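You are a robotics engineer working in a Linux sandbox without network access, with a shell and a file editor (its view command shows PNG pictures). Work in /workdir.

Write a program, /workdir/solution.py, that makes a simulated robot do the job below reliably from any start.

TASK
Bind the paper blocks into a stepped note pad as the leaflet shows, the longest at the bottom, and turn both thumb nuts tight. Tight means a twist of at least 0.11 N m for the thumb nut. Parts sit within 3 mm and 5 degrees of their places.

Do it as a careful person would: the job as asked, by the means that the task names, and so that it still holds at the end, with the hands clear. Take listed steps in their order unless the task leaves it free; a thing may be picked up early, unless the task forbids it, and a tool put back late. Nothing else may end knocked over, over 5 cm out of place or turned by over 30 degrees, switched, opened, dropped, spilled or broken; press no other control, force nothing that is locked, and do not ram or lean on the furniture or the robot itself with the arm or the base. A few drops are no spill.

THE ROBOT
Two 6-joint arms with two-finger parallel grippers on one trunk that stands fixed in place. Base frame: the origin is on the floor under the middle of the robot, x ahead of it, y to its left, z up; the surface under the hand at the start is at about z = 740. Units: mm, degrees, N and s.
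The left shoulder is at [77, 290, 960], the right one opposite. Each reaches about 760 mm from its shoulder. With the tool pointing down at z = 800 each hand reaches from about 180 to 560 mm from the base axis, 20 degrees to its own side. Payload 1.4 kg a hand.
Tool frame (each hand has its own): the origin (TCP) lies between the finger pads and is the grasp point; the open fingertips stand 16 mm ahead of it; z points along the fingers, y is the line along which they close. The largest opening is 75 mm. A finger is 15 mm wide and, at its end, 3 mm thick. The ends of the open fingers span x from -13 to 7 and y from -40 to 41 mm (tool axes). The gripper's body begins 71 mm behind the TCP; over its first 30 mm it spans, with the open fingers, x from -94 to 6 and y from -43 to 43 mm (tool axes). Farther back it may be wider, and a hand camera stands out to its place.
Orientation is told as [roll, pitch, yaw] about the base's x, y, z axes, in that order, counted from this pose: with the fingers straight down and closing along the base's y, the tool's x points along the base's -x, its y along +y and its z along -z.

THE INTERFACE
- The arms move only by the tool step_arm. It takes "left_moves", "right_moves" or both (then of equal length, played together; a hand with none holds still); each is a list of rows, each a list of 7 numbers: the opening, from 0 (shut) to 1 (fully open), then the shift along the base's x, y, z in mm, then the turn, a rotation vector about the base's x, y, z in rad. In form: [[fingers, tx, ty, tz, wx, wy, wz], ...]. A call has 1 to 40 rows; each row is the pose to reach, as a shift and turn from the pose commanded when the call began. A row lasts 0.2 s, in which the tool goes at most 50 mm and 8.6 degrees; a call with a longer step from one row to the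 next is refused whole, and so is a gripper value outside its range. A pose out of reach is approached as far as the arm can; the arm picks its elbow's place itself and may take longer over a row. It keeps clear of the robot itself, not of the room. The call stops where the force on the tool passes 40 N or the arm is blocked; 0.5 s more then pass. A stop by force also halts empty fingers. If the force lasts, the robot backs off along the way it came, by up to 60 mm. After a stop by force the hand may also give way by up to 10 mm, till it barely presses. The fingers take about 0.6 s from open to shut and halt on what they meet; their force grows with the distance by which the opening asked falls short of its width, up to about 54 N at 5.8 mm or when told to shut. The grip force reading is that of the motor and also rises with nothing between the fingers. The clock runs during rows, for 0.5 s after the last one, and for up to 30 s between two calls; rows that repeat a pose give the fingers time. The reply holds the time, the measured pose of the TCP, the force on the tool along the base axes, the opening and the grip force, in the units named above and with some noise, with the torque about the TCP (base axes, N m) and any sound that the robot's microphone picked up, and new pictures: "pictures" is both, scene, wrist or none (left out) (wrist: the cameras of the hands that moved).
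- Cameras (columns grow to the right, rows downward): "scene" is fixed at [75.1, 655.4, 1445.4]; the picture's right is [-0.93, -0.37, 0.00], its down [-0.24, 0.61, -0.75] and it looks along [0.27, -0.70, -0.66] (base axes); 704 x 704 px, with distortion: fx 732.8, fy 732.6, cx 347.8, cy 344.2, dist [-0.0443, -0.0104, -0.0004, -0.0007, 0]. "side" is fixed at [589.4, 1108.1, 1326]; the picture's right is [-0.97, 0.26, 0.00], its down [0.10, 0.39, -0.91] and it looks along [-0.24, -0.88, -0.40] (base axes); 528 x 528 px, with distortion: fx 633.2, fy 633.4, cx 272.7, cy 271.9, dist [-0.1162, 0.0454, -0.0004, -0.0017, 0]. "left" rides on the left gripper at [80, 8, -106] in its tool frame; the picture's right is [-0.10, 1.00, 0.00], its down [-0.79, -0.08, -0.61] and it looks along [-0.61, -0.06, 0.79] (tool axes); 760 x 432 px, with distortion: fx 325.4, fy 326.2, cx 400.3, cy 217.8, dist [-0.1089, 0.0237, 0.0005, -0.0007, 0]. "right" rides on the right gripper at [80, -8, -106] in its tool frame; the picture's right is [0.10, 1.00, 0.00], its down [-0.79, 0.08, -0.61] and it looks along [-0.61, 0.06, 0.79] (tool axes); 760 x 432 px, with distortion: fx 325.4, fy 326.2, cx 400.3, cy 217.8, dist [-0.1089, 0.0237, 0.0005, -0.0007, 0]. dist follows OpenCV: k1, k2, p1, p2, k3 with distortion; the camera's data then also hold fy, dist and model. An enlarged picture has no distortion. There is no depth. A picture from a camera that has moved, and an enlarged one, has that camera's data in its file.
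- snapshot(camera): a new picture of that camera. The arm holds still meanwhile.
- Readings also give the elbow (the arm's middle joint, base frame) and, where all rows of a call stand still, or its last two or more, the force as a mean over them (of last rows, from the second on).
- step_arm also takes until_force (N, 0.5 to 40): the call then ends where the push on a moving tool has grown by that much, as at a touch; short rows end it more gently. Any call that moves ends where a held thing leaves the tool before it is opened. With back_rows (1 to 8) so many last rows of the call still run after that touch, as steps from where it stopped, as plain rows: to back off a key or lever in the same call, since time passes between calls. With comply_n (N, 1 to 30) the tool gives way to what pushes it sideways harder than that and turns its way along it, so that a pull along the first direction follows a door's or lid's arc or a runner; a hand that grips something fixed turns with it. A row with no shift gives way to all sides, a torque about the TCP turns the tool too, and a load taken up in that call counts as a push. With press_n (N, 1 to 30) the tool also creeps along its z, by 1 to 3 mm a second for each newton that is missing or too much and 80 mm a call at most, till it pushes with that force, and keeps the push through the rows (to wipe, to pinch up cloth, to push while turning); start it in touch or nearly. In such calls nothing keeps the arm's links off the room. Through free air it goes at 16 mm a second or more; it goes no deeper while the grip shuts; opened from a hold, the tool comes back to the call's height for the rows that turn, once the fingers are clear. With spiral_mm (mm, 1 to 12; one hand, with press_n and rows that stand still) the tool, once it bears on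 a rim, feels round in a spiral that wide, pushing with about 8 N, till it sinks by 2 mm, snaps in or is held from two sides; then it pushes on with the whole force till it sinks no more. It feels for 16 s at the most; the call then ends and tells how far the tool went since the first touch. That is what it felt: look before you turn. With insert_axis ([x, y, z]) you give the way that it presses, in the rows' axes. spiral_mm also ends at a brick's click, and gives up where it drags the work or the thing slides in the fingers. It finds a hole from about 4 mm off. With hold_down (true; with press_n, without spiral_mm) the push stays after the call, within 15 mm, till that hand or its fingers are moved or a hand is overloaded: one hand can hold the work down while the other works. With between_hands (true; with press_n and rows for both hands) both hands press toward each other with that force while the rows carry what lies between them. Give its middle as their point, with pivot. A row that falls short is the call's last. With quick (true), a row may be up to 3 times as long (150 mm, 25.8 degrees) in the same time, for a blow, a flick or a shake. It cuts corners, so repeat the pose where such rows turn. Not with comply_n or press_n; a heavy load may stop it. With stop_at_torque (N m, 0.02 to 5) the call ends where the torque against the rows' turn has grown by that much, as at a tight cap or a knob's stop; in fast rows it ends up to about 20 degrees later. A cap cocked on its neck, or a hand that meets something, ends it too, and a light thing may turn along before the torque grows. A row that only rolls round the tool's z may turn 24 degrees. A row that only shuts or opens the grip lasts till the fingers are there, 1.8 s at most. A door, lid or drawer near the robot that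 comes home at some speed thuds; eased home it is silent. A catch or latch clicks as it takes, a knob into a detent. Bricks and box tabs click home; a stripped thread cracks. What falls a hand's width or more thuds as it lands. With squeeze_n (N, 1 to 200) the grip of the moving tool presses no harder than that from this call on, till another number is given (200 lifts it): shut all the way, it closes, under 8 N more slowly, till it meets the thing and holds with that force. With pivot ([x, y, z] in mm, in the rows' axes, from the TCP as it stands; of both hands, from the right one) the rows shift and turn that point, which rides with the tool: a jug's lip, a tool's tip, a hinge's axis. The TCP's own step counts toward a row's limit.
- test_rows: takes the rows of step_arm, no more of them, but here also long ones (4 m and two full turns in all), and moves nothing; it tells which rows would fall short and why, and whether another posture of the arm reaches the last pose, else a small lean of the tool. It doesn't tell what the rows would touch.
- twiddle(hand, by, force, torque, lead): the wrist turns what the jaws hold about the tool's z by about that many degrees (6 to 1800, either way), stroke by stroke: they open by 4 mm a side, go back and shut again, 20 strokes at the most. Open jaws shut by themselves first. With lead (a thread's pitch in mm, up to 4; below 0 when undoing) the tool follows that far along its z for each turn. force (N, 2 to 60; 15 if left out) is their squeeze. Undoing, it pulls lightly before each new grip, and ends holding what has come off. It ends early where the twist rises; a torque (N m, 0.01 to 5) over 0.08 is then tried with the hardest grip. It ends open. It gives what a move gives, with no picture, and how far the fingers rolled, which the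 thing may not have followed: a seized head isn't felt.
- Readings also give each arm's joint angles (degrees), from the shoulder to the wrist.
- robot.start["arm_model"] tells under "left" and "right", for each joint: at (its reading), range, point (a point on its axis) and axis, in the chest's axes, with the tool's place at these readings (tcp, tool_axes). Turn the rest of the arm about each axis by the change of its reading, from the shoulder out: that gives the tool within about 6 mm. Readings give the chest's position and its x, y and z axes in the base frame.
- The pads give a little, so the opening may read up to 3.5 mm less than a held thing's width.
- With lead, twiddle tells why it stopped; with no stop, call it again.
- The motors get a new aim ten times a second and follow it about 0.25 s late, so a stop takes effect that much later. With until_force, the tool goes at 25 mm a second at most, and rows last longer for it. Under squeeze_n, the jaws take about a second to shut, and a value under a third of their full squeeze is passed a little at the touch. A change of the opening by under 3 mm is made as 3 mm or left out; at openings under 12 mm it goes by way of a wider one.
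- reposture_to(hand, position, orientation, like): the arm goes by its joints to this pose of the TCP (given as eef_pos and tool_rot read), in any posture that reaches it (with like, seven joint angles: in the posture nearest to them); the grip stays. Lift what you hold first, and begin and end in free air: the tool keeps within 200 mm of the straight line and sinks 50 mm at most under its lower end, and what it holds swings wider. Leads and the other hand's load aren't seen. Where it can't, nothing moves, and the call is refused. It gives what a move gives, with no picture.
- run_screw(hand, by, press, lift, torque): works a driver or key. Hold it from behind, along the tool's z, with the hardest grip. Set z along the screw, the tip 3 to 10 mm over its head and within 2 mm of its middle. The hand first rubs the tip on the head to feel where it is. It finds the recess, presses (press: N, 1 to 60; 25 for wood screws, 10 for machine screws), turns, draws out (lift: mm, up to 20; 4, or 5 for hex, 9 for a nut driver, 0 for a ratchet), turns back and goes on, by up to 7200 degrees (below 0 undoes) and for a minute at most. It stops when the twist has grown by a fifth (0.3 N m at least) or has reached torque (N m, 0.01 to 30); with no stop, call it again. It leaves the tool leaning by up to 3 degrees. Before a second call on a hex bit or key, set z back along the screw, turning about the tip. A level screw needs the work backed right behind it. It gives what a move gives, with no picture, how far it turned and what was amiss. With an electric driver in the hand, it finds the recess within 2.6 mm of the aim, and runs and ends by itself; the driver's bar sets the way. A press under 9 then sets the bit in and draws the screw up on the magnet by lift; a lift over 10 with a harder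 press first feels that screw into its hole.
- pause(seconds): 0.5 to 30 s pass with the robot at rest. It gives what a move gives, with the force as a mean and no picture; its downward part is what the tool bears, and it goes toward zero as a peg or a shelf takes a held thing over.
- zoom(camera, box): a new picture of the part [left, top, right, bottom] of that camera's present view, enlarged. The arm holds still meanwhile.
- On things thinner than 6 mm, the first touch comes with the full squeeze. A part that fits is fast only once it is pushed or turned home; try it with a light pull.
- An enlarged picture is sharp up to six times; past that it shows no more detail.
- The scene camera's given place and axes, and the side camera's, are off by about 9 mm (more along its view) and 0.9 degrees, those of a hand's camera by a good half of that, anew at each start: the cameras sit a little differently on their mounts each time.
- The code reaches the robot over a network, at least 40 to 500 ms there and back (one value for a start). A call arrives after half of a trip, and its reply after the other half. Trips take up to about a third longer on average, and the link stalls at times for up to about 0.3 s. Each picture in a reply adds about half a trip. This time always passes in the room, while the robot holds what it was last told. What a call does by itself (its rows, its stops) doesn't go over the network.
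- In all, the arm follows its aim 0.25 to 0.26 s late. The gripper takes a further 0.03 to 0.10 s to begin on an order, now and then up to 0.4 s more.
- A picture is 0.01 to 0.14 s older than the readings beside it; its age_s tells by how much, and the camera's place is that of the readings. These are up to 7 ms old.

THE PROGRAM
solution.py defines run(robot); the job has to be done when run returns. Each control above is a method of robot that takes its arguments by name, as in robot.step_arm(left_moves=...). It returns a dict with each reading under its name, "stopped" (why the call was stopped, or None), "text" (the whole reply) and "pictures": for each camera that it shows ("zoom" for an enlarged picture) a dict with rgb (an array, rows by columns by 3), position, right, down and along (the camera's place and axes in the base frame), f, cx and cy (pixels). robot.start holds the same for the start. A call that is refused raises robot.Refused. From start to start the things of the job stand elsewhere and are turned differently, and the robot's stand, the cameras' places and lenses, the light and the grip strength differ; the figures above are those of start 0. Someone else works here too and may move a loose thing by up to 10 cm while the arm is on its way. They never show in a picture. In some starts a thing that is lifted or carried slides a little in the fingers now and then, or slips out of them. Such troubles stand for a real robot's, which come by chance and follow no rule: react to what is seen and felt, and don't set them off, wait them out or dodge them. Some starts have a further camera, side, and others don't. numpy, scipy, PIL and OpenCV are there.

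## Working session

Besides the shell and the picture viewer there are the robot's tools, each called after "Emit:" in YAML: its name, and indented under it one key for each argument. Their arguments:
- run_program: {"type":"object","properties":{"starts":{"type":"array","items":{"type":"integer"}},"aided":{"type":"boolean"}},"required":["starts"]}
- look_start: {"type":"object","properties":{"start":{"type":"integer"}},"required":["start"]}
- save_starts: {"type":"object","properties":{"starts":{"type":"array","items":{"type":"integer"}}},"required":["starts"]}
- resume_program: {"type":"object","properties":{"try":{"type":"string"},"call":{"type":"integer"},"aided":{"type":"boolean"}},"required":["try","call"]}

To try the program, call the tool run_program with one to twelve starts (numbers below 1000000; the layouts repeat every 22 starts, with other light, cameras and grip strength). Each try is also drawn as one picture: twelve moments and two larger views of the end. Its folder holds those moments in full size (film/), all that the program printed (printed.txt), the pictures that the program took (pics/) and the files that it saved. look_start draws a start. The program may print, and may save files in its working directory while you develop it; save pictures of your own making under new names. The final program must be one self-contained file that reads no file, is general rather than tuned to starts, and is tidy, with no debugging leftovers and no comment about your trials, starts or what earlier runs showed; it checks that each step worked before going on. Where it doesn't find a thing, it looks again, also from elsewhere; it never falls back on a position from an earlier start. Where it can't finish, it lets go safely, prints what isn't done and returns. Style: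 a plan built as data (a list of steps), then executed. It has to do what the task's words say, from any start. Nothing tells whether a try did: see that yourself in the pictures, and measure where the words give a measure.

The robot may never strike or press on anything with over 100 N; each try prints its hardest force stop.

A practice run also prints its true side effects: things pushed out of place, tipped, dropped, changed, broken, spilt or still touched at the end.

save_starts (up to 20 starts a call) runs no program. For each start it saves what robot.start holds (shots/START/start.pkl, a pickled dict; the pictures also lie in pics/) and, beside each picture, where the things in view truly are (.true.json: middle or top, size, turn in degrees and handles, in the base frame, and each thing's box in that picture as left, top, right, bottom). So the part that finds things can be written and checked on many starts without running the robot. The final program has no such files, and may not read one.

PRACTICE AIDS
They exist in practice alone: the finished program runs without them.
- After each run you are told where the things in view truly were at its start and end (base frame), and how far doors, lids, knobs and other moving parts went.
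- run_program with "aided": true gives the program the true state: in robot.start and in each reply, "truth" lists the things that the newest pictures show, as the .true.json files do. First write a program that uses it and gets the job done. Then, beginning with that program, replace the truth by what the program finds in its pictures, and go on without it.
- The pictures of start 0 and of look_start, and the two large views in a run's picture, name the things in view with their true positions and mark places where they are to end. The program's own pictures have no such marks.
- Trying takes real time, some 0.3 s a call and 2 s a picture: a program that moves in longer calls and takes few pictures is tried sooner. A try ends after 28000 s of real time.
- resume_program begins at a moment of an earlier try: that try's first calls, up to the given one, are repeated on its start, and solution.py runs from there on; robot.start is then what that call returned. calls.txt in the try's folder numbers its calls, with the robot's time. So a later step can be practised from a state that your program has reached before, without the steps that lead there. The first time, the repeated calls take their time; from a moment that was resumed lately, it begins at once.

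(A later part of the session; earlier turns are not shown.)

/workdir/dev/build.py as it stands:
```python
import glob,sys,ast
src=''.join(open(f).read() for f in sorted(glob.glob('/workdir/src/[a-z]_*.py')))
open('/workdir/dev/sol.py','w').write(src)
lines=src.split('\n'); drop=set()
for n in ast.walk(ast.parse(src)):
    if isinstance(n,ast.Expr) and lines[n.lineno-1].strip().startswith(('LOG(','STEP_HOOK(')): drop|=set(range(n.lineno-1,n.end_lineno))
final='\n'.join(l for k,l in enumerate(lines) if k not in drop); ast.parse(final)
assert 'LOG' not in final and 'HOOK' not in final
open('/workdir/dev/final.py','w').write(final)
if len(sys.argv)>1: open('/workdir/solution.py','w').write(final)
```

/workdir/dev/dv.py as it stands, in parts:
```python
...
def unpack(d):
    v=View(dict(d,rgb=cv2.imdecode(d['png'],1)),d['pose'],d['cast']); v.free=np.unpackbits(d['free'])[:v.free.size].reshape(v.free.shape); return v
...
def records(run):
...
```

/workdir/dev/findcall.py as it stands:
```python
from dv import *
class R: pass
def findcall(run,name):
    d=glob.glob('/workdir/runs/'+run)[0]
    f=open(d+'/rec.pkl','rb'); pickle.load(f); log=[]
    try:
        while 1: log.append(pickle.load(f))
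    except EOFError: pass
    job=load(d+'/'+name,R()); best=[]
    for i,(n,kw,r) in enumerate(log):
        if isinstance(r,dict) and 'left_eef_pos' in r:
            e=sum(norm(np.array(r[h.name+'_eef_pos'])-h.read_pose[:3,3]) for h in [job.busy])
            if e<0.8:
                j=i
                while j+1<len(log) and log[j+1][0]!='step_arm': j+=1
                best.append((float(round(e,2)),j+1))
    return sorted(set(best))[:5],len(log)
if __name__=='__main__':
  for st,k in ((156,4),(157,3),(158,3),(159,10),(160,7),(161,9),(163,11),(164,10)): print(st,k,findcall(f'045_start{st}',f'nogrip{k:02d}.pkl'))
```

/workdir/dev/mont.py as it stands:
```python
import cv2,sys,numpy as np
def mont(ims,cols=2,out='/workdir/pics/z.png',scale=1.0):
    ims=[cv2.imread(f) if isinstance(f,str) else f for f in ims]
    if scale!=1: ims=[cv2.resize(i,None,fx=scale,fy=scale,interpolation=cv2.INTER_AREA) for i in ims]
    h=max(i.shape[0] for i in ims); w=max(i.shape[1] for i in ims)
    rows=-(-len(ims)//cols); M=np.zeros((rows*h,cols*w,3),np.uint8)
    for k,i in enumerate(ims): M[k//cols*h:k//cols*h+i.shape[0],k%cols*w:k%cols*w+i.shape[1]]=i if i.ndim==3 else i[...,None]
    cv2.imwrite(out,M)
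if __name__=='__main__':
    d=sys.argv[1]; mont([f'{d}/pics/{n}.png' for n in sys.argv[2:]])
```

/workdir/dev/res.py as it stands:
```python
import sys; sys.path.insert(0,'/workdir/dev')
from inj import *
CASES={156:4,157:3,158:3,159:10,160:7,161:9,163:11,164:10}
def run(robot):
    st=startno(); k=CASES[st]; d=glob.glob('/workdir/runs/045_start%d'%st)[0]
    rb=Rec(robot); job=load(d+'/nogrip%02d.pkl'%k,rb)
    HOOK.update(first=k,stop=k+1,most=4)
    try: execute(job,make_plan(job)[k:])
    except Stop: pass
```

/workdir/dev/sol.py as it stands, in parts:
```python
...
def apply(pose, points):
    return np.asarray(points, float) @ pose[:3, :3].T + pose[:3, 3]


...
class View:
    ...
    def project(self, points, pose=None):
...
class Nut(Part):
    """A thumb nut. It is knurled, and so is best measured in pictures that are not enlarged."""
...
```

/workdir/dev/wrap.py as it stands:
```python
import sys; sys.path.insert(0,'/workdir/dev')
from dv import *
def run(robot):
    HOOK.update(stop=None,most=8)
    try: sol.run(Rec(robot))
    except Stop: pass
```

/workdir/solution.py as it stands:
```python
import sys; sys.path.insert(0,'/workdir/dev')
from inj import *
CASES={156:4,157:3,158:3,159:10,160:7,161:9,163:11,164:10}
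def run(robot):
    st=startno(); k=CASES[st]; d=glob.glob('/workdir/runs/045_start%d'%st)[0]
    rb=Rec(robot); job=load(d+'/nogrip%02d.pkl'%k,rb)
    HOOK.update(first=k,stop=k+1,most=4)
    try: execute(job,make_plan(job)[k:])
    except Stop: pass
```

Emit:
resume_program:
  try: "045_start156"
  call: 408

```text
start 156: the program ran to its end; ended at 784 s after 88 calls; force stops 0; side effects: none; picture: runs/049_start156/film.png
truly, at the start (base frame, mm): purple paper block middle [522.0, 63.0, 755.0], turned -89.0 degrees; blue paper block middle [526.0, -225.0, 755.0], turned -91.0 degrees; teal paper block middle [530.0, -145.0, 755.0], turned -89.0 degrees; green paper block middle [534.0, 146.0, 755.0], turned -91.0 degrees; yellow paper block middle [538.0, -309.0, 755.0], turned -89.0 degrees; orange paper block middle [385.0, 65.0, 755.0], turned -91.0 degrees; red paper block middle [389.0, -226.0, 755.0], turned -89.0 degrees; pink paper block middle [552.0, 235.0, 755.0], turned -92.0 degrees; front cover middle [397.0, 146.0, 755.0], turned -89.0 degrees; binding bar middle [340.0, -136.0, 750.0], turned -25.0 degrees; thumb nut middle [381.0, -38.0, 747.0], turned -160.0 degrees; thumb nut middle [337.0, -37.0, 747.0], turned 76.0 degrees; back board middle [493.0, -40.0, 763.0], turned -90.0 degrees; blue tape roll middle [390.0, 425.0, 747.0], turned -90.0 degrees; yellow tape roll middle [395.0, 515.0, 747.0], turned -90.0 degrees; wooden core middle [479.0, 422.0, 761.0], turned -90.0 degrees
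truly, at the end (base frame, mm): purple paper block middle [496.0, -39.0, 749.0], turned -90.0 degrees; blue paper block middle [499.0, -39.0, 752.0], turned -90.0 degrees; teal paper block middle [503.0, -40.0, 755.0], turned -90.0 degrees; green paper block middle [534.0, 146.0, 755.0], turned -91.0 degrees; yellow paper block middle [538.0, -309.0, 755.0], turned -89.0 degrees; orange paper block middle [385.0, 65.0, 755.0], turned -91.0 degrees; red paper block middle [389.0, -226.0, 755.0], turned -89.0 degrees; pink paper block middle [552.0, 235.0, 755.0], turned -92.0 degrees; front cover middle [397.0, 146.0, 755.0], turned -89.0 degrees; binding bar middle [340.0, -136.0, 750.0], turned -25.0 degrees; thumb nut middle [381.0, -38.0, 747.0], turned -160.0 degrees; thumb nut middle [337.0, -37.0, 747.0], turned 75.0 degrees; back board middle [493.0, -39.0, 763.0], turned -90.0 degrees; leaflet middle [691.0, -40.0, 873.0], turned -90.0 degrees; green tape roll middle [455.0, 350.0, 747.0], turned -90.0 degrees; red tape roll middle [552.0, 350.0, 747.0], turned -90.0 degrees
```

Emit:
resume_program:
  try: "045_start164"
  call: 392

```text
start 164: the program ran to its end; ended at 623 s after 62 calls; force stops 0; side effects: none; picture: runs/050_start164/film.png
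truly, at the start (base frame, mm): purple paper block middle [572.0, 113.0, 755.0], turned -89.0 degrees; blue paper block middle [569.0, -179.0, 755.0], turned -94.0 degrees; teal paper block middle [580.0, -95.0, 755.0], turned -89.0 degrees; green paper block middle [584.0, 196.0, 755.0], turned -91.0 degrees; yellow paper block middle [588.0, -259.0, 755.0], turned -89.0 degrees; orange paper block middle [435.0, 115.0, 755.0], turned -91.0 degrees; red paper block middle [439.0, -176.0, 755.0], turned -89.0 degrees; pink paper block middle [600.0, 278.0, 755.0], turned -91.0 degrees; front cover middle [447.0, 196.0, 755.0], turned -89.0 degrees; binding bar middle [501.0, -370.0, 742.0], turned 144.0 degrees; thumb nut middle [358.0, -92.0, 747.0], turned -88.0 degrees; thumb nut middle [385.0, -35.0, 747.0], turned -89.0 degrees; blue tape roll middle [440.0, 475.0, 747.0], turned -90.0 degrees; yellow tape roll middle [445.0, 565.0, 747.0], turned -90.0 degrees; green tape roll middle [505.0, 400.0, 747.0], turned -90.0 degrees; wooden core middle [529.0, 472.0, 761.0], turned -90.0 degrees
truly, at the end (base frame, mm): purple paper block middle [545.0, 11.0, 749.0], turned -90.0 degrees; blue paper block middle [549.0, 9.0, 752.0], turned -90.0 degrees; teal paper block middle [554.0, 10.0, 755.0], turned -90.0 degrees; green paper block middle [557.0, 10.0, 758.0], turned -90.0 degrees; yellow paper block middle [561.0, 10.0, 761.0], turned -89.0 degrees; orange paper block middle [565.0, 8.0, 764.0], turned -88.0 degrees; red paper block middle [569.0, 9.0, 767.0], turned -88.0 degrees; pink paper block middle [573.0, 8.0, 770.0], turned -88.0 degrees; front cover middle [577.0, 10.0, 773.0], turned -90.0 degrees; binding bar middle [501.0, -370.0, 742.0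], turned 144.0 degrees; thumb nut middle [358.0, -92.0, 747.0], turned -88.0 degrees; thumb nut middle [385.0, -35.0, 747.0], turned -89.0 degrees; back board middle [542.0, 10.0, 763.0], turned -90.0 degrees; leaflet middle [741.0, 10.0, 873.0], turned -90.0 degrees; red tape roll middle [602.0, 400.0, 747.0], turned -90.0 degrees; green tape roll middle [505.0, 400.0, 747.0], turned -90.0 degrees
```

Emit:
resume_program:
  try: "045_start161"
  call: 434

```text
start 161: the program ran to its end; ended at 710 s after 55 calls; force stops 0; side effects: none; picture: runs/051_start161/film.png
truly, at the start (base frame, mm): purple paper block middle [522.0, 163.0, 755.0], turned -89.0 degrees; blue paper block middle [526.0, -125.0, 755.0], turned -91.0 degrees; teal paper block middle [530.0, -45.0, 755.0], turned -89.0 degrees; green paper block middle [534.0, 246.0, 755.0], turned -91.0 degrees; yellow paper block middle [538.0, -209.0, 755.0], turned -89.0 degrees; orange paper block middle [385.0, 165.0, 755.0], turned -91.0 degrees; red paper block middle [389.0, -126.0, 755.0], turned -89.0 degrees; pink paper block middle [550.0, 328.0, 755.0], turned -91.0 degrees; front cover middle [397.0, 246.0, 755.0], turned -89.0 degrees; binding bar middle [439.0, -166.0, 752.0], turned -120.0 degrees; thumb nut middle [364.0, 37.0, 747.0], turned -18.0 degrees; thumb nut middle [363.0, 77.0, 747.0], turned -178.0 degrees; blue tape roll middle [390.0, 525.0, 747.0], turned -90.0 degrees; yellow tape roll middle [395.0, 615.0, 747.0], turned -90.0 degrees; green tape roll middle [455.0, 450.0, 747.0], turned -90.0 degrees; wooden core middle [479.0, 522.0, 761.0], turned -90.0 degrees
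truly, at the end (base frame, mm): purple paper block middle [496.0, 60.0, 749.0], turned -90.0 degrees; blue paper block middle [499.0, 60.0, 752.0], turned -90.0 degrees; teal paper block middle [503.0, 59.0, 755.0], turned -90.0 degrees; green paper block middle [508.0, 60.0, 758.0], turned -90.0 degrees; yellow paper block middle [513.0, 59.0, 761.0], turned -90.0 degrees; orange paper block middle [516.0, 59.0, 764.0], turned -90.0 degrees; red paper block middle [520.0, 61.0, 767.0], turned -90.0 degrees; pink paper block middle [524.0, 60.0, 770.0], turned -90.0 degrees; front cover middle [397.0, 246.0, 755.0], turned -89.0 degrees; binding bar middle [439.0, -166.0, 752.0], turned -120.0 degrees; thumb nut middle [364.0, 37.0, 747.0], turned -18.0 degrees; thumb nut middle [363.0, 77.0, 747.0], turned -178.0 degrees; back board middle [493.0, 60.0, 763.0], turned -90.0 degrees; leaflet middle [691.0, 73.0, 873.0], turned -90.0 degrees; green tape roll middle [455.0, 450.0, 747.0], turned -90.0 degrees; red tape roll middle [552.0, 450.0, 747.0], turned -90.0 degrees
```

```bash
cd /workdir/runs; for d in 048* 049* 050* 051*; do echo $d; grep -av "creep\|sides\|nogrip\|inspect\|  down" $d/log.txt | cut -c1-130; done
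```

```text
048_start160
== 7 put the orange paper block on the posts  call 0 t 0  
shove  orange left [36.4 58.5  2.4] 18.00 [-58.   -6.7   0. ]
identify #1 orange True share 0.69 col 0.92 marks 0.58 [-65.2  40.7  14.6] 1.91 29.05
shove  orange left [-120.8   60.     3.3] 30.00 [ 58.5 -12.6   0. ]
identify #2 orange False share 0.30 col 0.77 marks -0.04 [-49.7  29.8   7.7] 19.32 4.70
identify #3 orange True share 0.72 col 0.94 marks 0.55 [-54.1  40.7  14.5] 1.05 28.04
shove  orange left [ 0.5 63.2  3.8] 12.00 [-32.8  -8.9   0. ]
identify #4 orange True share 0.81 col 0.92 marks 0.64 [-78.1  35.9  12.4] 8.05 13.38
identify #5 orange True share 0.74 col 0.93 marks 0.56 [-78.4  35.9  12.1] 8.02 13.74
grip  orange left 55.40 21.00 [-24.    0.   -1.5]
seated #10 orange 0.74 0.92 [-0.7 -0.4  0.2 -0.  -0.5 -0.3]
== 8 put the red paper block on the posts  call 78 t 109  
049_start156
== 4 put the teal paper block on the posts  call 0 t 258  
shove  teal p right [ 87.2 -53.5   7.8] 30.00 [-57.6  16.1   0. ]
identify #1 teal p True share 0.78 col 0.90 marks 0.55 [-23.9 -37.8  11.2] 2.82 19.76
shove  teal p right [ 44.1 -57.7   1.7] 12.00 [-57.9  -2.9   0. ]
identify #2 teal p True share 0.82 col 0.87 marks 0.46 [-70.6 -40.4   9.6] -0.10 19.32
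shove  teal p right [ -3.7 -60.1   2.2] 6.00 [-58.    0.1   0. ]
identify #3 teal p True share 0.84 col 0.87 marks 0.59 [-120.4  -37.3    6.2] -2.27 4.53
identify #4 teal p True share 0.82 col 0.90 marks 0.60 [-120.7  -37.6    6.3] -2.24 4.99
grip  teal p right 55.40 15.00 [-24.    0.   -1.5]
seated #11 teal p 0.80 0.88 [-0.9  0.3  0.8  0.  -0.1  0.1]
== 5 put the green paper block on the posts  call 88 t 348  
050_start164
== 10 put the front cover on the posts  call 0 t 241  
shove  front  left [53.9 61.   3.1] 30.00 [-58.  -14.4   0. ]
identify #1 front  True share 0.67 col 0.99 marks 0.31 [-30.4  40.3  19.3] 8.19 39.25
shove  front  left [10.3 59.1  8.2] 18.00 [-55.3 -22.6   0. ]
identify #2 front  True share 0.80 col 0.98 marks 0.64 [-81.5  33.2   9.2] 6.26 12.89
identify #3 front  True share 0.70 col 0.92 marks 0.49 [-82.   33.1   9.1] 6.37 13.40
grip  front  right 55.30 33.00 [-16.    0.    0.6]
seated #8 front  0.74 0.95 [-0.2  0.4 -0.3 -0.2 -0.4 -0.1]
== 11 put the binding bar on the posts  call 62 t 335  
051_start161
== 9 put the pink paper block on the posts  call 0 t 292  
shove  pink p left [84.9 40.   7. ] 24.00 [-58.   14.7   0. ]
identify #1 pink p True share 0.77 col 0.87 marks 0.56 [20.8 70.9 14. ] -8.12 0.10
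identify #2 pink p True share 0.71 col 0.90 marks 0.68 [20.7 70.9 14.1] -8.10 0.15
grip  pink p left 55.60 12.00 [-28.    0.   -4.5]
seated #8 pink p 0.73 0.89 [-0.1 -0.1  0.4  0.1 -0.3 -0.1]
== 10 put the front cover on the posts  call 55 t 349  
```

```bash
cd /workdir; python3 dev/build.py final
```

```text
(no output)
```

Emit:
run_program:
  starts: [189,176]

```text
start 189: the program ran to its end; ended at 1300 s after 714 calls; force stops 0; side effects: none; picture: runs/052_start189/film.png
truly, at the start (base frame, mm): purple paper block middle [522.0, 63.0, 755.0], turned -89.0 degrees; blue paper block middle [526.0, -225.0, 755.0], turned -91.0 degrees; teal paper block middle [530.0, -145.0, 755.0], turned -89.0 degrees; green paper block middle [521.0, 148.0, 755.0], turned -88.0 degrees; yellow paper block middle [537.0, -307.0, 755.0], turned -94.0 degrees; orange paper block middle [385.0, 65.0, 755.0], turned -91.0 degrees; red paper block middle [389.0, -226.0, 755.0], turned -89.0 degrees; pink paper block middle [550.0, 228.0, 755.0], turned -91.0 degrees; front cover middle [397.0, 146.0, 755.0], turned -89.0 degrees; binding bar middle [349.0, -85.0, 742.0], turned -175.0 degrees; thumb nut middle [305.0, -2.0, 747.0], turned -126.0 degrees; thumb nut middle [372.0, -37.0, 747.0], turned -72.0 degrees; back board middle [493.0, -40.0, 763.0], turned -90.0 degrees; green tape roll middle [455.0, 350.0, 747.0], turned -90.0 degrees; blue tape roll middle [390.0, 425.0, 747.0], turned -90.0 degrees; red tape roll middle [552.0, 350.0, 747.0], turned -90.0 degrees
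truly, at the end (base frame, mm): purple paper block middle [495.0, -40.0, 749.0], turned -89.0 degrees; blue paper block middle [499.0, -39.0, 752.0], turned -90.0 degrees; teal paper block middle [503.0, -41.0, 755.0], turned -89.0 degrees; green paper block middle [507.0, -40.0, 758.0], turned -89.0 degrees; yellow paper block middle [512.0, -40.0, 761.0], turned -89.0 degrees; orange paper block middle [515.0, -40.0, 764.0], turned -89.0 degrees; red paper block middle [519.0, -40.0, 767.0], turned -89.0 degrees; pink paper block middle [523.0, -40.0, 770.0], turned -89.0 degrees; front cover middle [527.0, -39.0, 773.0], turned -90.0 degrees; binding bar middle [551.0, -39.0, 776.0], turned 90.0 degrees; thumb nut middle [552.0, -59.0, 786.0], turned -167.0 degrees; thumb nut middle [551.0, -19.0, 786.0], turned -109.0 degrees
done

start 176: the program ran to its end; ended at 1341 s after 685 calls; force stops 0; side effects: none; picture: runs/052_start176/film.png
truly, at the start (base frame, mm): purple paper block middle [472.0, 113.0, 755.0], turned -89.0 degrees; blue paper block middle [476.0, -175.0, 755.0], turned -91.0 degrees; teal paper block middle [480.0, -95.0, 755.0], turned -89.0 degrees; green paper block middle [471.0, 194.0, 755.0], turned -90.0 degrees; yellow paper block middle [491.0, -255.0, 755.0], turned -88.0 degrees; orange paper block middle [335.0, 115.0, 755.0], turned -91.0 degrees; red paper block middle [339.0, -176.0, 755.0], turned -89.0 degrees; pink paper block middle [500.0, 278.0, 755.0], turned -91.0 degrees; front cover middle [347.0, 196.0, 755.0], turned -89.0 degrees; binding bar middle [281.0, 36.0, 742.0], turned -114.0 degrees; thumb nut middle [345.0, 34.0, 747.0], turned -123.0 degrees; thumb nut middle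 [289.0, -27.0, 747.0], turned -112.0 degrees; back board middle [443.0, 10.0, 763.0], turned -90.0 degrees; green tape roll middle [405.0, 400.0, 747.0], turned -90.0 degrees; leaflet middle [641.0, 10.0, 873.0], turned -90.0 degrees; red tape roll middle [502.0, 400.0, 747.0], turned -90.0 degrees
truly, at the end (base frame, mm): purple paper block middle [446.0, 10.0, 749.0], turned -90.0 degrees; blue paper block middle [450.0, 10.0, 752.0], turned -89.0 degrees; teal paper block middle [454.0, 10.0, 755.0], turned -90.0 degrees; green paper block middle [458.0, 10.0, 758.0], turned -90.0 degrees; yellow paper block middle [462.0, 10.0, 761.0], turned -90.0 degrees; orange paper block middle [466.0, 10.0, 764.0], turned -89.0 degrees; red paper block middle [470.0, 11.0, 767.0], turned -89.0 degrees; pink paper block middle [474.0, 11.0, 770.0], turned -90.0 degrees; front cover middle [478.0, 11.0, 773.0], turned -89.0 degrees; binding bar middle [502.0, 11.0, 776.0], turned 90.0 degrees; thumb nut middle [502.0, -9.0, 786.0], turned -153.0 degrees; thumb nut middle [501.0, 31.0, 786.0], turned 178.0 degrees
done
```

```bash
cd /workdir/runs; for s in 162 165 166; do echo == $s; awk '/^== 12/,0' 045_start$s/log.txt | grep -av "creep\|sides\|stroke" | cut -c1-150 | head -42; done
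```

```text
== 162
== 12 screw the left thumb nut down  call 579 t 958  
identify #123 thumb  True share 0.81 col 0.80 marks 0.71 [-122.2   38.2    0.9] 0.01 0.00
  down #124 thumb  0.78 [-0.9  0.7  0.4] 0.77
grip  thumb  left 14.80 24.00 [-2.   0.   5.5]
DROP   5 9
!!   could not screw the left thumb nut down: the thumb nut slipped out of the left hand
nut #125 thumb  0.36 0.10 0.12 [ 0.1 -1.6  2.2]
identify #126 thumb  False share 0.60 col 0.90 marks 0.40 [  1.3 -29.7 -30.3] 0.01 0.01
identify #127 thumb  True share 0.60 col 0.50 marks 0.28 [-9.8 47.  33.8] -0.00 0.01
identify #128 thumb  False share 0.57 col 0.19 marks 0.10 [ 3.4 54.9 23.6] -0.01 0.02
identify #129 thumb  False share 0.61 col 0.88 marks 0.42 [  2.9 -37.1 -41.8] 0.00 0.01
identify #130 thumb  False share 0.26 col 0.73 marks 0.34 [-21.  -26.2   4.9] 0.01 0.01
identify #131 thumb  False share 0.56 col 0.59 marks 0.08 [-6.  64.8 39.5] 0.00 0.01
identify #132 thumb  False share 0.78 col 0.90 marks 0.58 [-183.5  -20.1    1. ] -0.00 0.01
identify #133 thumb  False share 0.49 col 0.66 marks 0.44 [ -1.4 -44.7 -21.6] -0.00 0.00
identify #134 thumb  False share 0.78 col 0.67 marks 0.33 [ 50.5  39.5 -33.5] 0.00 0.00
identify #135 thumb  True share 0.68 col 0.79 marks 0.44 [-23.  -23.1   4.8] 0.00 0.02
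nogrip  thumb  3 0s
nogrip  thumb  3 0s
nogrip  thumb  0 0s
nogrip  thumb  0 0s
identify #136 thumb  True share 0.56 col 0.45 marks 0.51 [-36.3 -39.1  38. ] 0.02 0.01
!!   could not screw the left thumb nut down: there is no way to take the thumb nut
identify #137 thumb  True share 0.59 col 0.63 marks 0.51 [-40.1 -23.7  29.3] -0.01 0.02
identify #138 thumb  True share 0.65 col 0.70 marks 0.38 [ -8.3 -22.4   4.9] -0.00 0.01
nogrip  thumb  3 0s
nogrip  thumb  3 0s
nogrip  thumb  0 0s
nogrip  thumb  0 0s
identify #139 thumb  True share 0.55 col 0.61 marks 0.48 [-33.3 -34.1  33. ] -0.00 0.01
!!   could not screw the left thumb nut down: there is no way to take the thumb nut
identify #140 thumb  False share 0.48 col 0.24 marks 0.38 [-26.2 -21.   25.9] 0.00 0.01
identify #141 thumb  True share 0.66 col 0.62 marks 0.51 [-35.9 -23.3  22.4] -0.00 0.02
identify #142 thumb  False share 0.51 col 0.72 marks 0.34 [-36.6 -22.   19.9] 0.01 0.00
identify #143 thumb  False share 0.52 col 0.47 marks 0.52 [-36.3 -39.8  38.4] -0.00 0.01
identify #144 thumb  False share 0.71 col 0.18 marks 0.30 [ 54.8 -28.4  33. ] -0.00 0.00
identify #145 thumb  False share 0.64 col 0.80 marks 0.43 [  7.4 -27.2 -34.7] 0.01 0.01
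identify #146 thumb  False share 0.74 col 0.62 marks 0.72 [-183.5  -20.    -1. ] -0.00 0.02
identify #147 thumb  False share 0.32 col 0.74 marks 0.30 [-20.8 -27.    4.1] 0.00 0.01
identify #148 thumb  True share 0.62 col 0.73 marks 0.37 [-4.  64.9 32.2] 0.02 0.01
identify #149 thumb  True share 0.67 col 0.43 marks 0.44 [-5.6 52.9 29.3] 0.01 0.01
identify #150 thumb  False share 0.56 col 0.25 marks 0.08 [ 3.4 56.  19. ] -0.04 0.02
== 165
== 12 screw the left thumb nut down  call 463 t 793  
identify #95 thumb  True share 0.81 col 0.94 marks 0.66 [-135.2   16.1    0.9] 0.03 0.01
  down #96 thumb  0.80 [-0.9 -1.2  0.1] 0.73
grip  thumb  right 15.10 30.00 [-2.   0.   5.5]
DROP   4 12
!!   could not screw the left thumb nut down: the thumb nut slipped out of the right hand
nut #97 thumb  0.43 0.00 -0.03 [0.1 1.3 6.6]
identify #98 thumb  False share 0.82 col 0.92 marks 0.65 [-24.6  54.1   0.9] 0.01 0.01
identify #99 thumb  False share 0.78 col 0.96 marks 0.55 [-26.4  56.3   6.9] 0.01 0.01
identify #100 thumb  False share 0.82 col 0.93 marks 0.62 [-24.6  54.1   0.8] 0.01 0.01
identify #101 thumb  False share 0.80 col 0.78 marks 0.52 [-24.1  54.1   0.7] 0.00 0.01
identify #102 thumb  False share 0.78 col 0.88 marks 0.63 [-24.5  54.1   1. ] 0.01 0.01
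identify #103 thumb  True share 0.67 col 0.77 marks 0.49 [-118.7   11.8   13.3] 0.04 0.02
identify #104 thumb  False share 0.75 col 0.93 marks 0.64 [-24.6  54.1   0.9] 0.00 0.01
identify #105 thumb  True share 0.67 col 0.76 marks 0.54 [-120.8   12.7   17.4] 0.01 0.01
identify #106 thumb  False share 0.44 col 0.20 marks 0.29 [-99.8  11.2   0.9] 0.01 0.00
identify #107 thumb  False share 0.80 col 0.85 marks 0.65 [-24.6  54.3   0.9] 0.00 0.01
identify #108 thumb  True share 0.83 col 0.75 marks 0.56 [-114.9   13.1    0.8] 0.01 0.01
identify #109 thumb  True share 0.68 col 0.34 marks 0.48 [-119.3   12.9    2.7] 0.04 0.01
  down #110 thumb  0.62 [3.5 1.4 0.9] 0.49
  down #111 thumb  0.57 [-1.3 -1.1 -0.8] 0.63
grip  thumb  right 0.60 24.00 [-2.   0.   5.5]
identify #112 thumb  False share 0.78 col 0.90 marks 0.63 [-25.3  54.1   1.8] 0.00 0.01
identify #113 thumb  True share 0.62 col 0.73 marks 0.56 [-115.9    8.1   19.6] 0.01 0.01
identify #114 thumb  False share 0.46 col 0.36 marks 0.08 [-107.    10.4    8.3] 0.00 0.01
identify #115 thumb  False share 0.79 col 0.89 marks 0.61 [-24.5  54.2   0.8] 0.01 0.01
identify #116 thumb  True share 0.56 col 0.72 marks 0.57 [-116.4    7.5   20.7] 0.02 0.01
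identify #117 thumb  True share 0.75 col 0.44 marks 0.47 [-115.3    7.8    4.1] -0.00 0.00
  down #118 thumb  0.54 [-1.2 -1.5 -1.9] 0.63
  down #119 thumb  0.49 [ 0.2 -0.5 -0.2] 0.70
grip  thumb  right 0.00 30.00 [-2.   0.   5.5]
identify #120 thumb  False share 0.70 col 0.90 marks 0.57 [-24.6  53.7   0.9] 0.01 0.01
identify #121 thumb  True share 0.61 col 0.69 marks 0.57 [-113.     6.3   18.5] 0.02 0.01
identify #122 thumb  False share 0.46 col 0.28 marks 0.14 [-95.5   6.5   6. ] 0.02 0.01
identify #123 thumb  False share 0.78 col 0.89 marks 0.60 [-24.6  54.3   0.9] 0.00 0.00
identify #124 thumb  True share 0.66 col 0.66 marks 0.60 [-111.7    6.5   15.8] 0.01 0.01
identify #125 thumb  True share 0.52 col 0.42 marks 0.29 [-118.1    7.    18.9] 0.01 0.01
  down #126 thumb  0.52 [ 0.2 -0.3 -0.1] 0.03
identify #127 thumb  False share 0.83 col 0.90 marks 0.62 [-24.5  54.    0.8] 0.01 0.01
identify #128 thumb  True share 0.65 col 0.73 marks 0.58 [-112.2    6.2   17.3] 0.02 0.01
!!   could not screw the left thumb nut down: the thumb nut cannot be picked up
identify #129 thumb  False share 0.47 col 0.23 marks 0.19 [-85.2   4.9  -1.6] 0.03 0.01
== 166
== 12 screw the left thumb nut down  call 430 t 676  
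identify #88 thumb  True share 0.80 col 0.82 marks 0.60 [-165.4  -47.4    0.8] 0.04 0.02
  down #89 thumb  0.79 [0.7 2.7 0.3] 0.55
  down #90 thumb  0.73 [1.1 1.4 0.1] 0.63
grip  thumb  left 15.00 33.00 [-2.   0.   5.5]
DROP   5 10
!!   could not screw the left thumb nut down: the thumb nut slipped out of the left hand
nut #91 thumb  0.45 0.11 -0.11 [ 0.3 -1.4  0.2]
identify #92 thumb  True share 0.63 col 0.76 marks 0.40 [-74.2  -2.1  22.9] 0.00 0.01
identify #93 thumb  False share 0.71 col 0.73 marks 0.63 [-122.6  -35.3   19.2] -0.01 0.01
identify #94 thumb  True share 0.67 col 0.82 marks 0.41 [-71.3 -13.3   8. ] -0.02 0.01
identify #95 thumb  False share 0.50 col 0.56 marks 0.27 [-73.3 -13.1   8. ] -0.05 0.01
identify #96 thumb  False share 0.83 col 0.95 marks 0.77 [-113.6  -38.1    0.9] -0.00 0.01
identify #97 thumb  True share 0.65 col 0.88 marks 0.24 [-70.5 -13.8   8. ] 0.01 0.01
identify #98 thumb  True share 0.55 col 0.52 marks 0.23 [-65.  -10.5   4.9] 0.05 0.01
  down #99 thumb  0.46 [-1.6  3.3 -1.1] 0.33
  down #100 thumb  0.47 [-0.7  2.3 -0.5] 0.48
  down #101 thumb  0.50 [-0.   1.2  0.4] 0.49
nogrip  thumb  3 0s
nogrip  thumb  3 0s
nogrip  thumb  0 0s
nogrip  thumb  0 0s
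identify #102 thumb  True share 0.77 col 0.75 marks 0.64 [-120.4  -36.5   15.1] -0.00 0.01
identify #103 thumb  False share 0.77 col 0.75 marks 0.64 [-120.4  -36.5   15.1] -0.00 0.01
identify #104 thumb  True share 0.60 col 0.77 marks 0.34 [-70.8 -14.    8.1] -0.00 0.01
!!   could not screw the left thumb nut down: there is no way to take the thumb nut
identify #105 thumb  False share 0.50 col 0.53 marks 0.37 [-72.3 -13.4   8. ] -0.01 0.01
identify #106 thumb  False share 0.82 col 0.94 marks 0.78 [-113.6  -37.9    0.8] 0.01 0.00
identify #107 thumb  True share 0.73 col 0.81 marks 0.22 [-70.3 -15.1   8. ] 0.02 0.00
identify #108 thumb  False share 0.50 col 0.61 marks 0.35 [-72.7 -13.3   8.1] 0.04 0.00
identify #109 thumb  False share 0.76 col 0.92 marks 0.76 [-113.5  -37.9    0.9] -0.01 0.01
identify #110 thumb  True share 0.72 col 0.86 marks 0.31 [-70.  -14.7   7.9] 0.02 0.01
identify #111 thumb  True share 0.56 col 0.53 marks 0.23 [-64.7 -10.8   4.9] 0.00 0.01
  down #112 thumb  0.39 [-1.8  2.1  0.1] 0.38
identify #113 thumb  False share 0.75 col 0.73 marks 0.66 [-118.5  -37.2   10.5] 0.01 0.00
identify #114 thumb  False share 0.68 col 1.00 marks 0.69 [-113.9  -38.2    0.9] 0.01 0.02
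identify #115 thumb  True share 0.68 col 0.87 marks 0.40 [-76.  -12.8  17.4] 0.02 0.00
identify #116 thumb  True share 0.56 col 0.61 marks 0.44 [-72.4 -13.3   8.1] 0.01 0.01
  down #117 thumb  0.56 [-0.2 -0.2  0.2] 0.58
grip  thumb  left 14.70 33.00 [-2.   0.   5.5]
inspect #118 thumb  0.55 0.45 slip [  3.1  -0.    0.5  -0.1 -23.5   0.1] at [ 60.9  22.   60.1  -2.9 -23.  -14.9]
inspect #119 thumb  0.62 0.44 slip [ 1.6 -0.1  0.1  0.2  6.2 -0. ] at [ 60.7  20.4  72.4   1.1   6.4 -15.4]
```

```bash
cd /workdir/dev; python3 - <<'E'
from dv import *
ims=[]
for st,ns in ((162,(126,130,135,138)),(165,(103,108,109,110)),(166,(92,94,98,99))):
    R={r[1]:r for r in records(f'045_start{st}')}
    for n in ns:
        r=R[n]; p=Nut()
        v=unpack(r[4][0]); c=v.project(apply(r[5],Z*8)).astype(int); im=np.pad((255*(v.rgb[...,::-1]/255.)**.7).astype(np.uint8),((200,200),(200,200),(0,0)))
        ims.append(cv2.resize(im[c[1]+200-45:c[1]+200+45,c[0]+200-55:c[0]+200+55],None,fx=3.3,fy=3.3,interpolation=cv2.INTER_CUBIC))
mont(ims,cols=4,out='../views/a.jpg')
E
```

```text
(no output)
```

View /workdir/views/a.jpg

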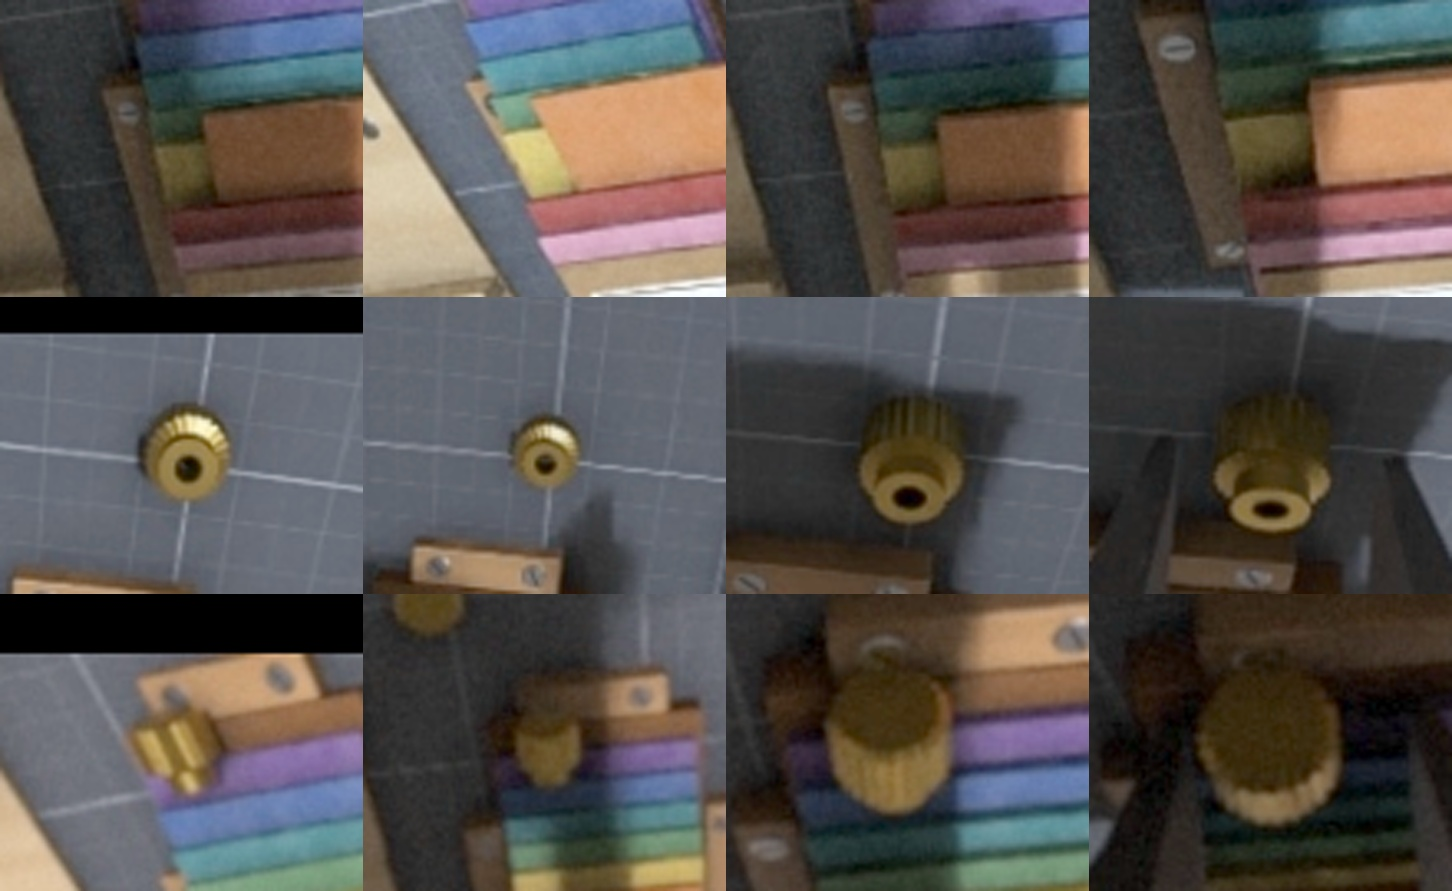

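```bash
cd /workdir; cp dev/wrap.py solution.py
```

```text
(no output)
```

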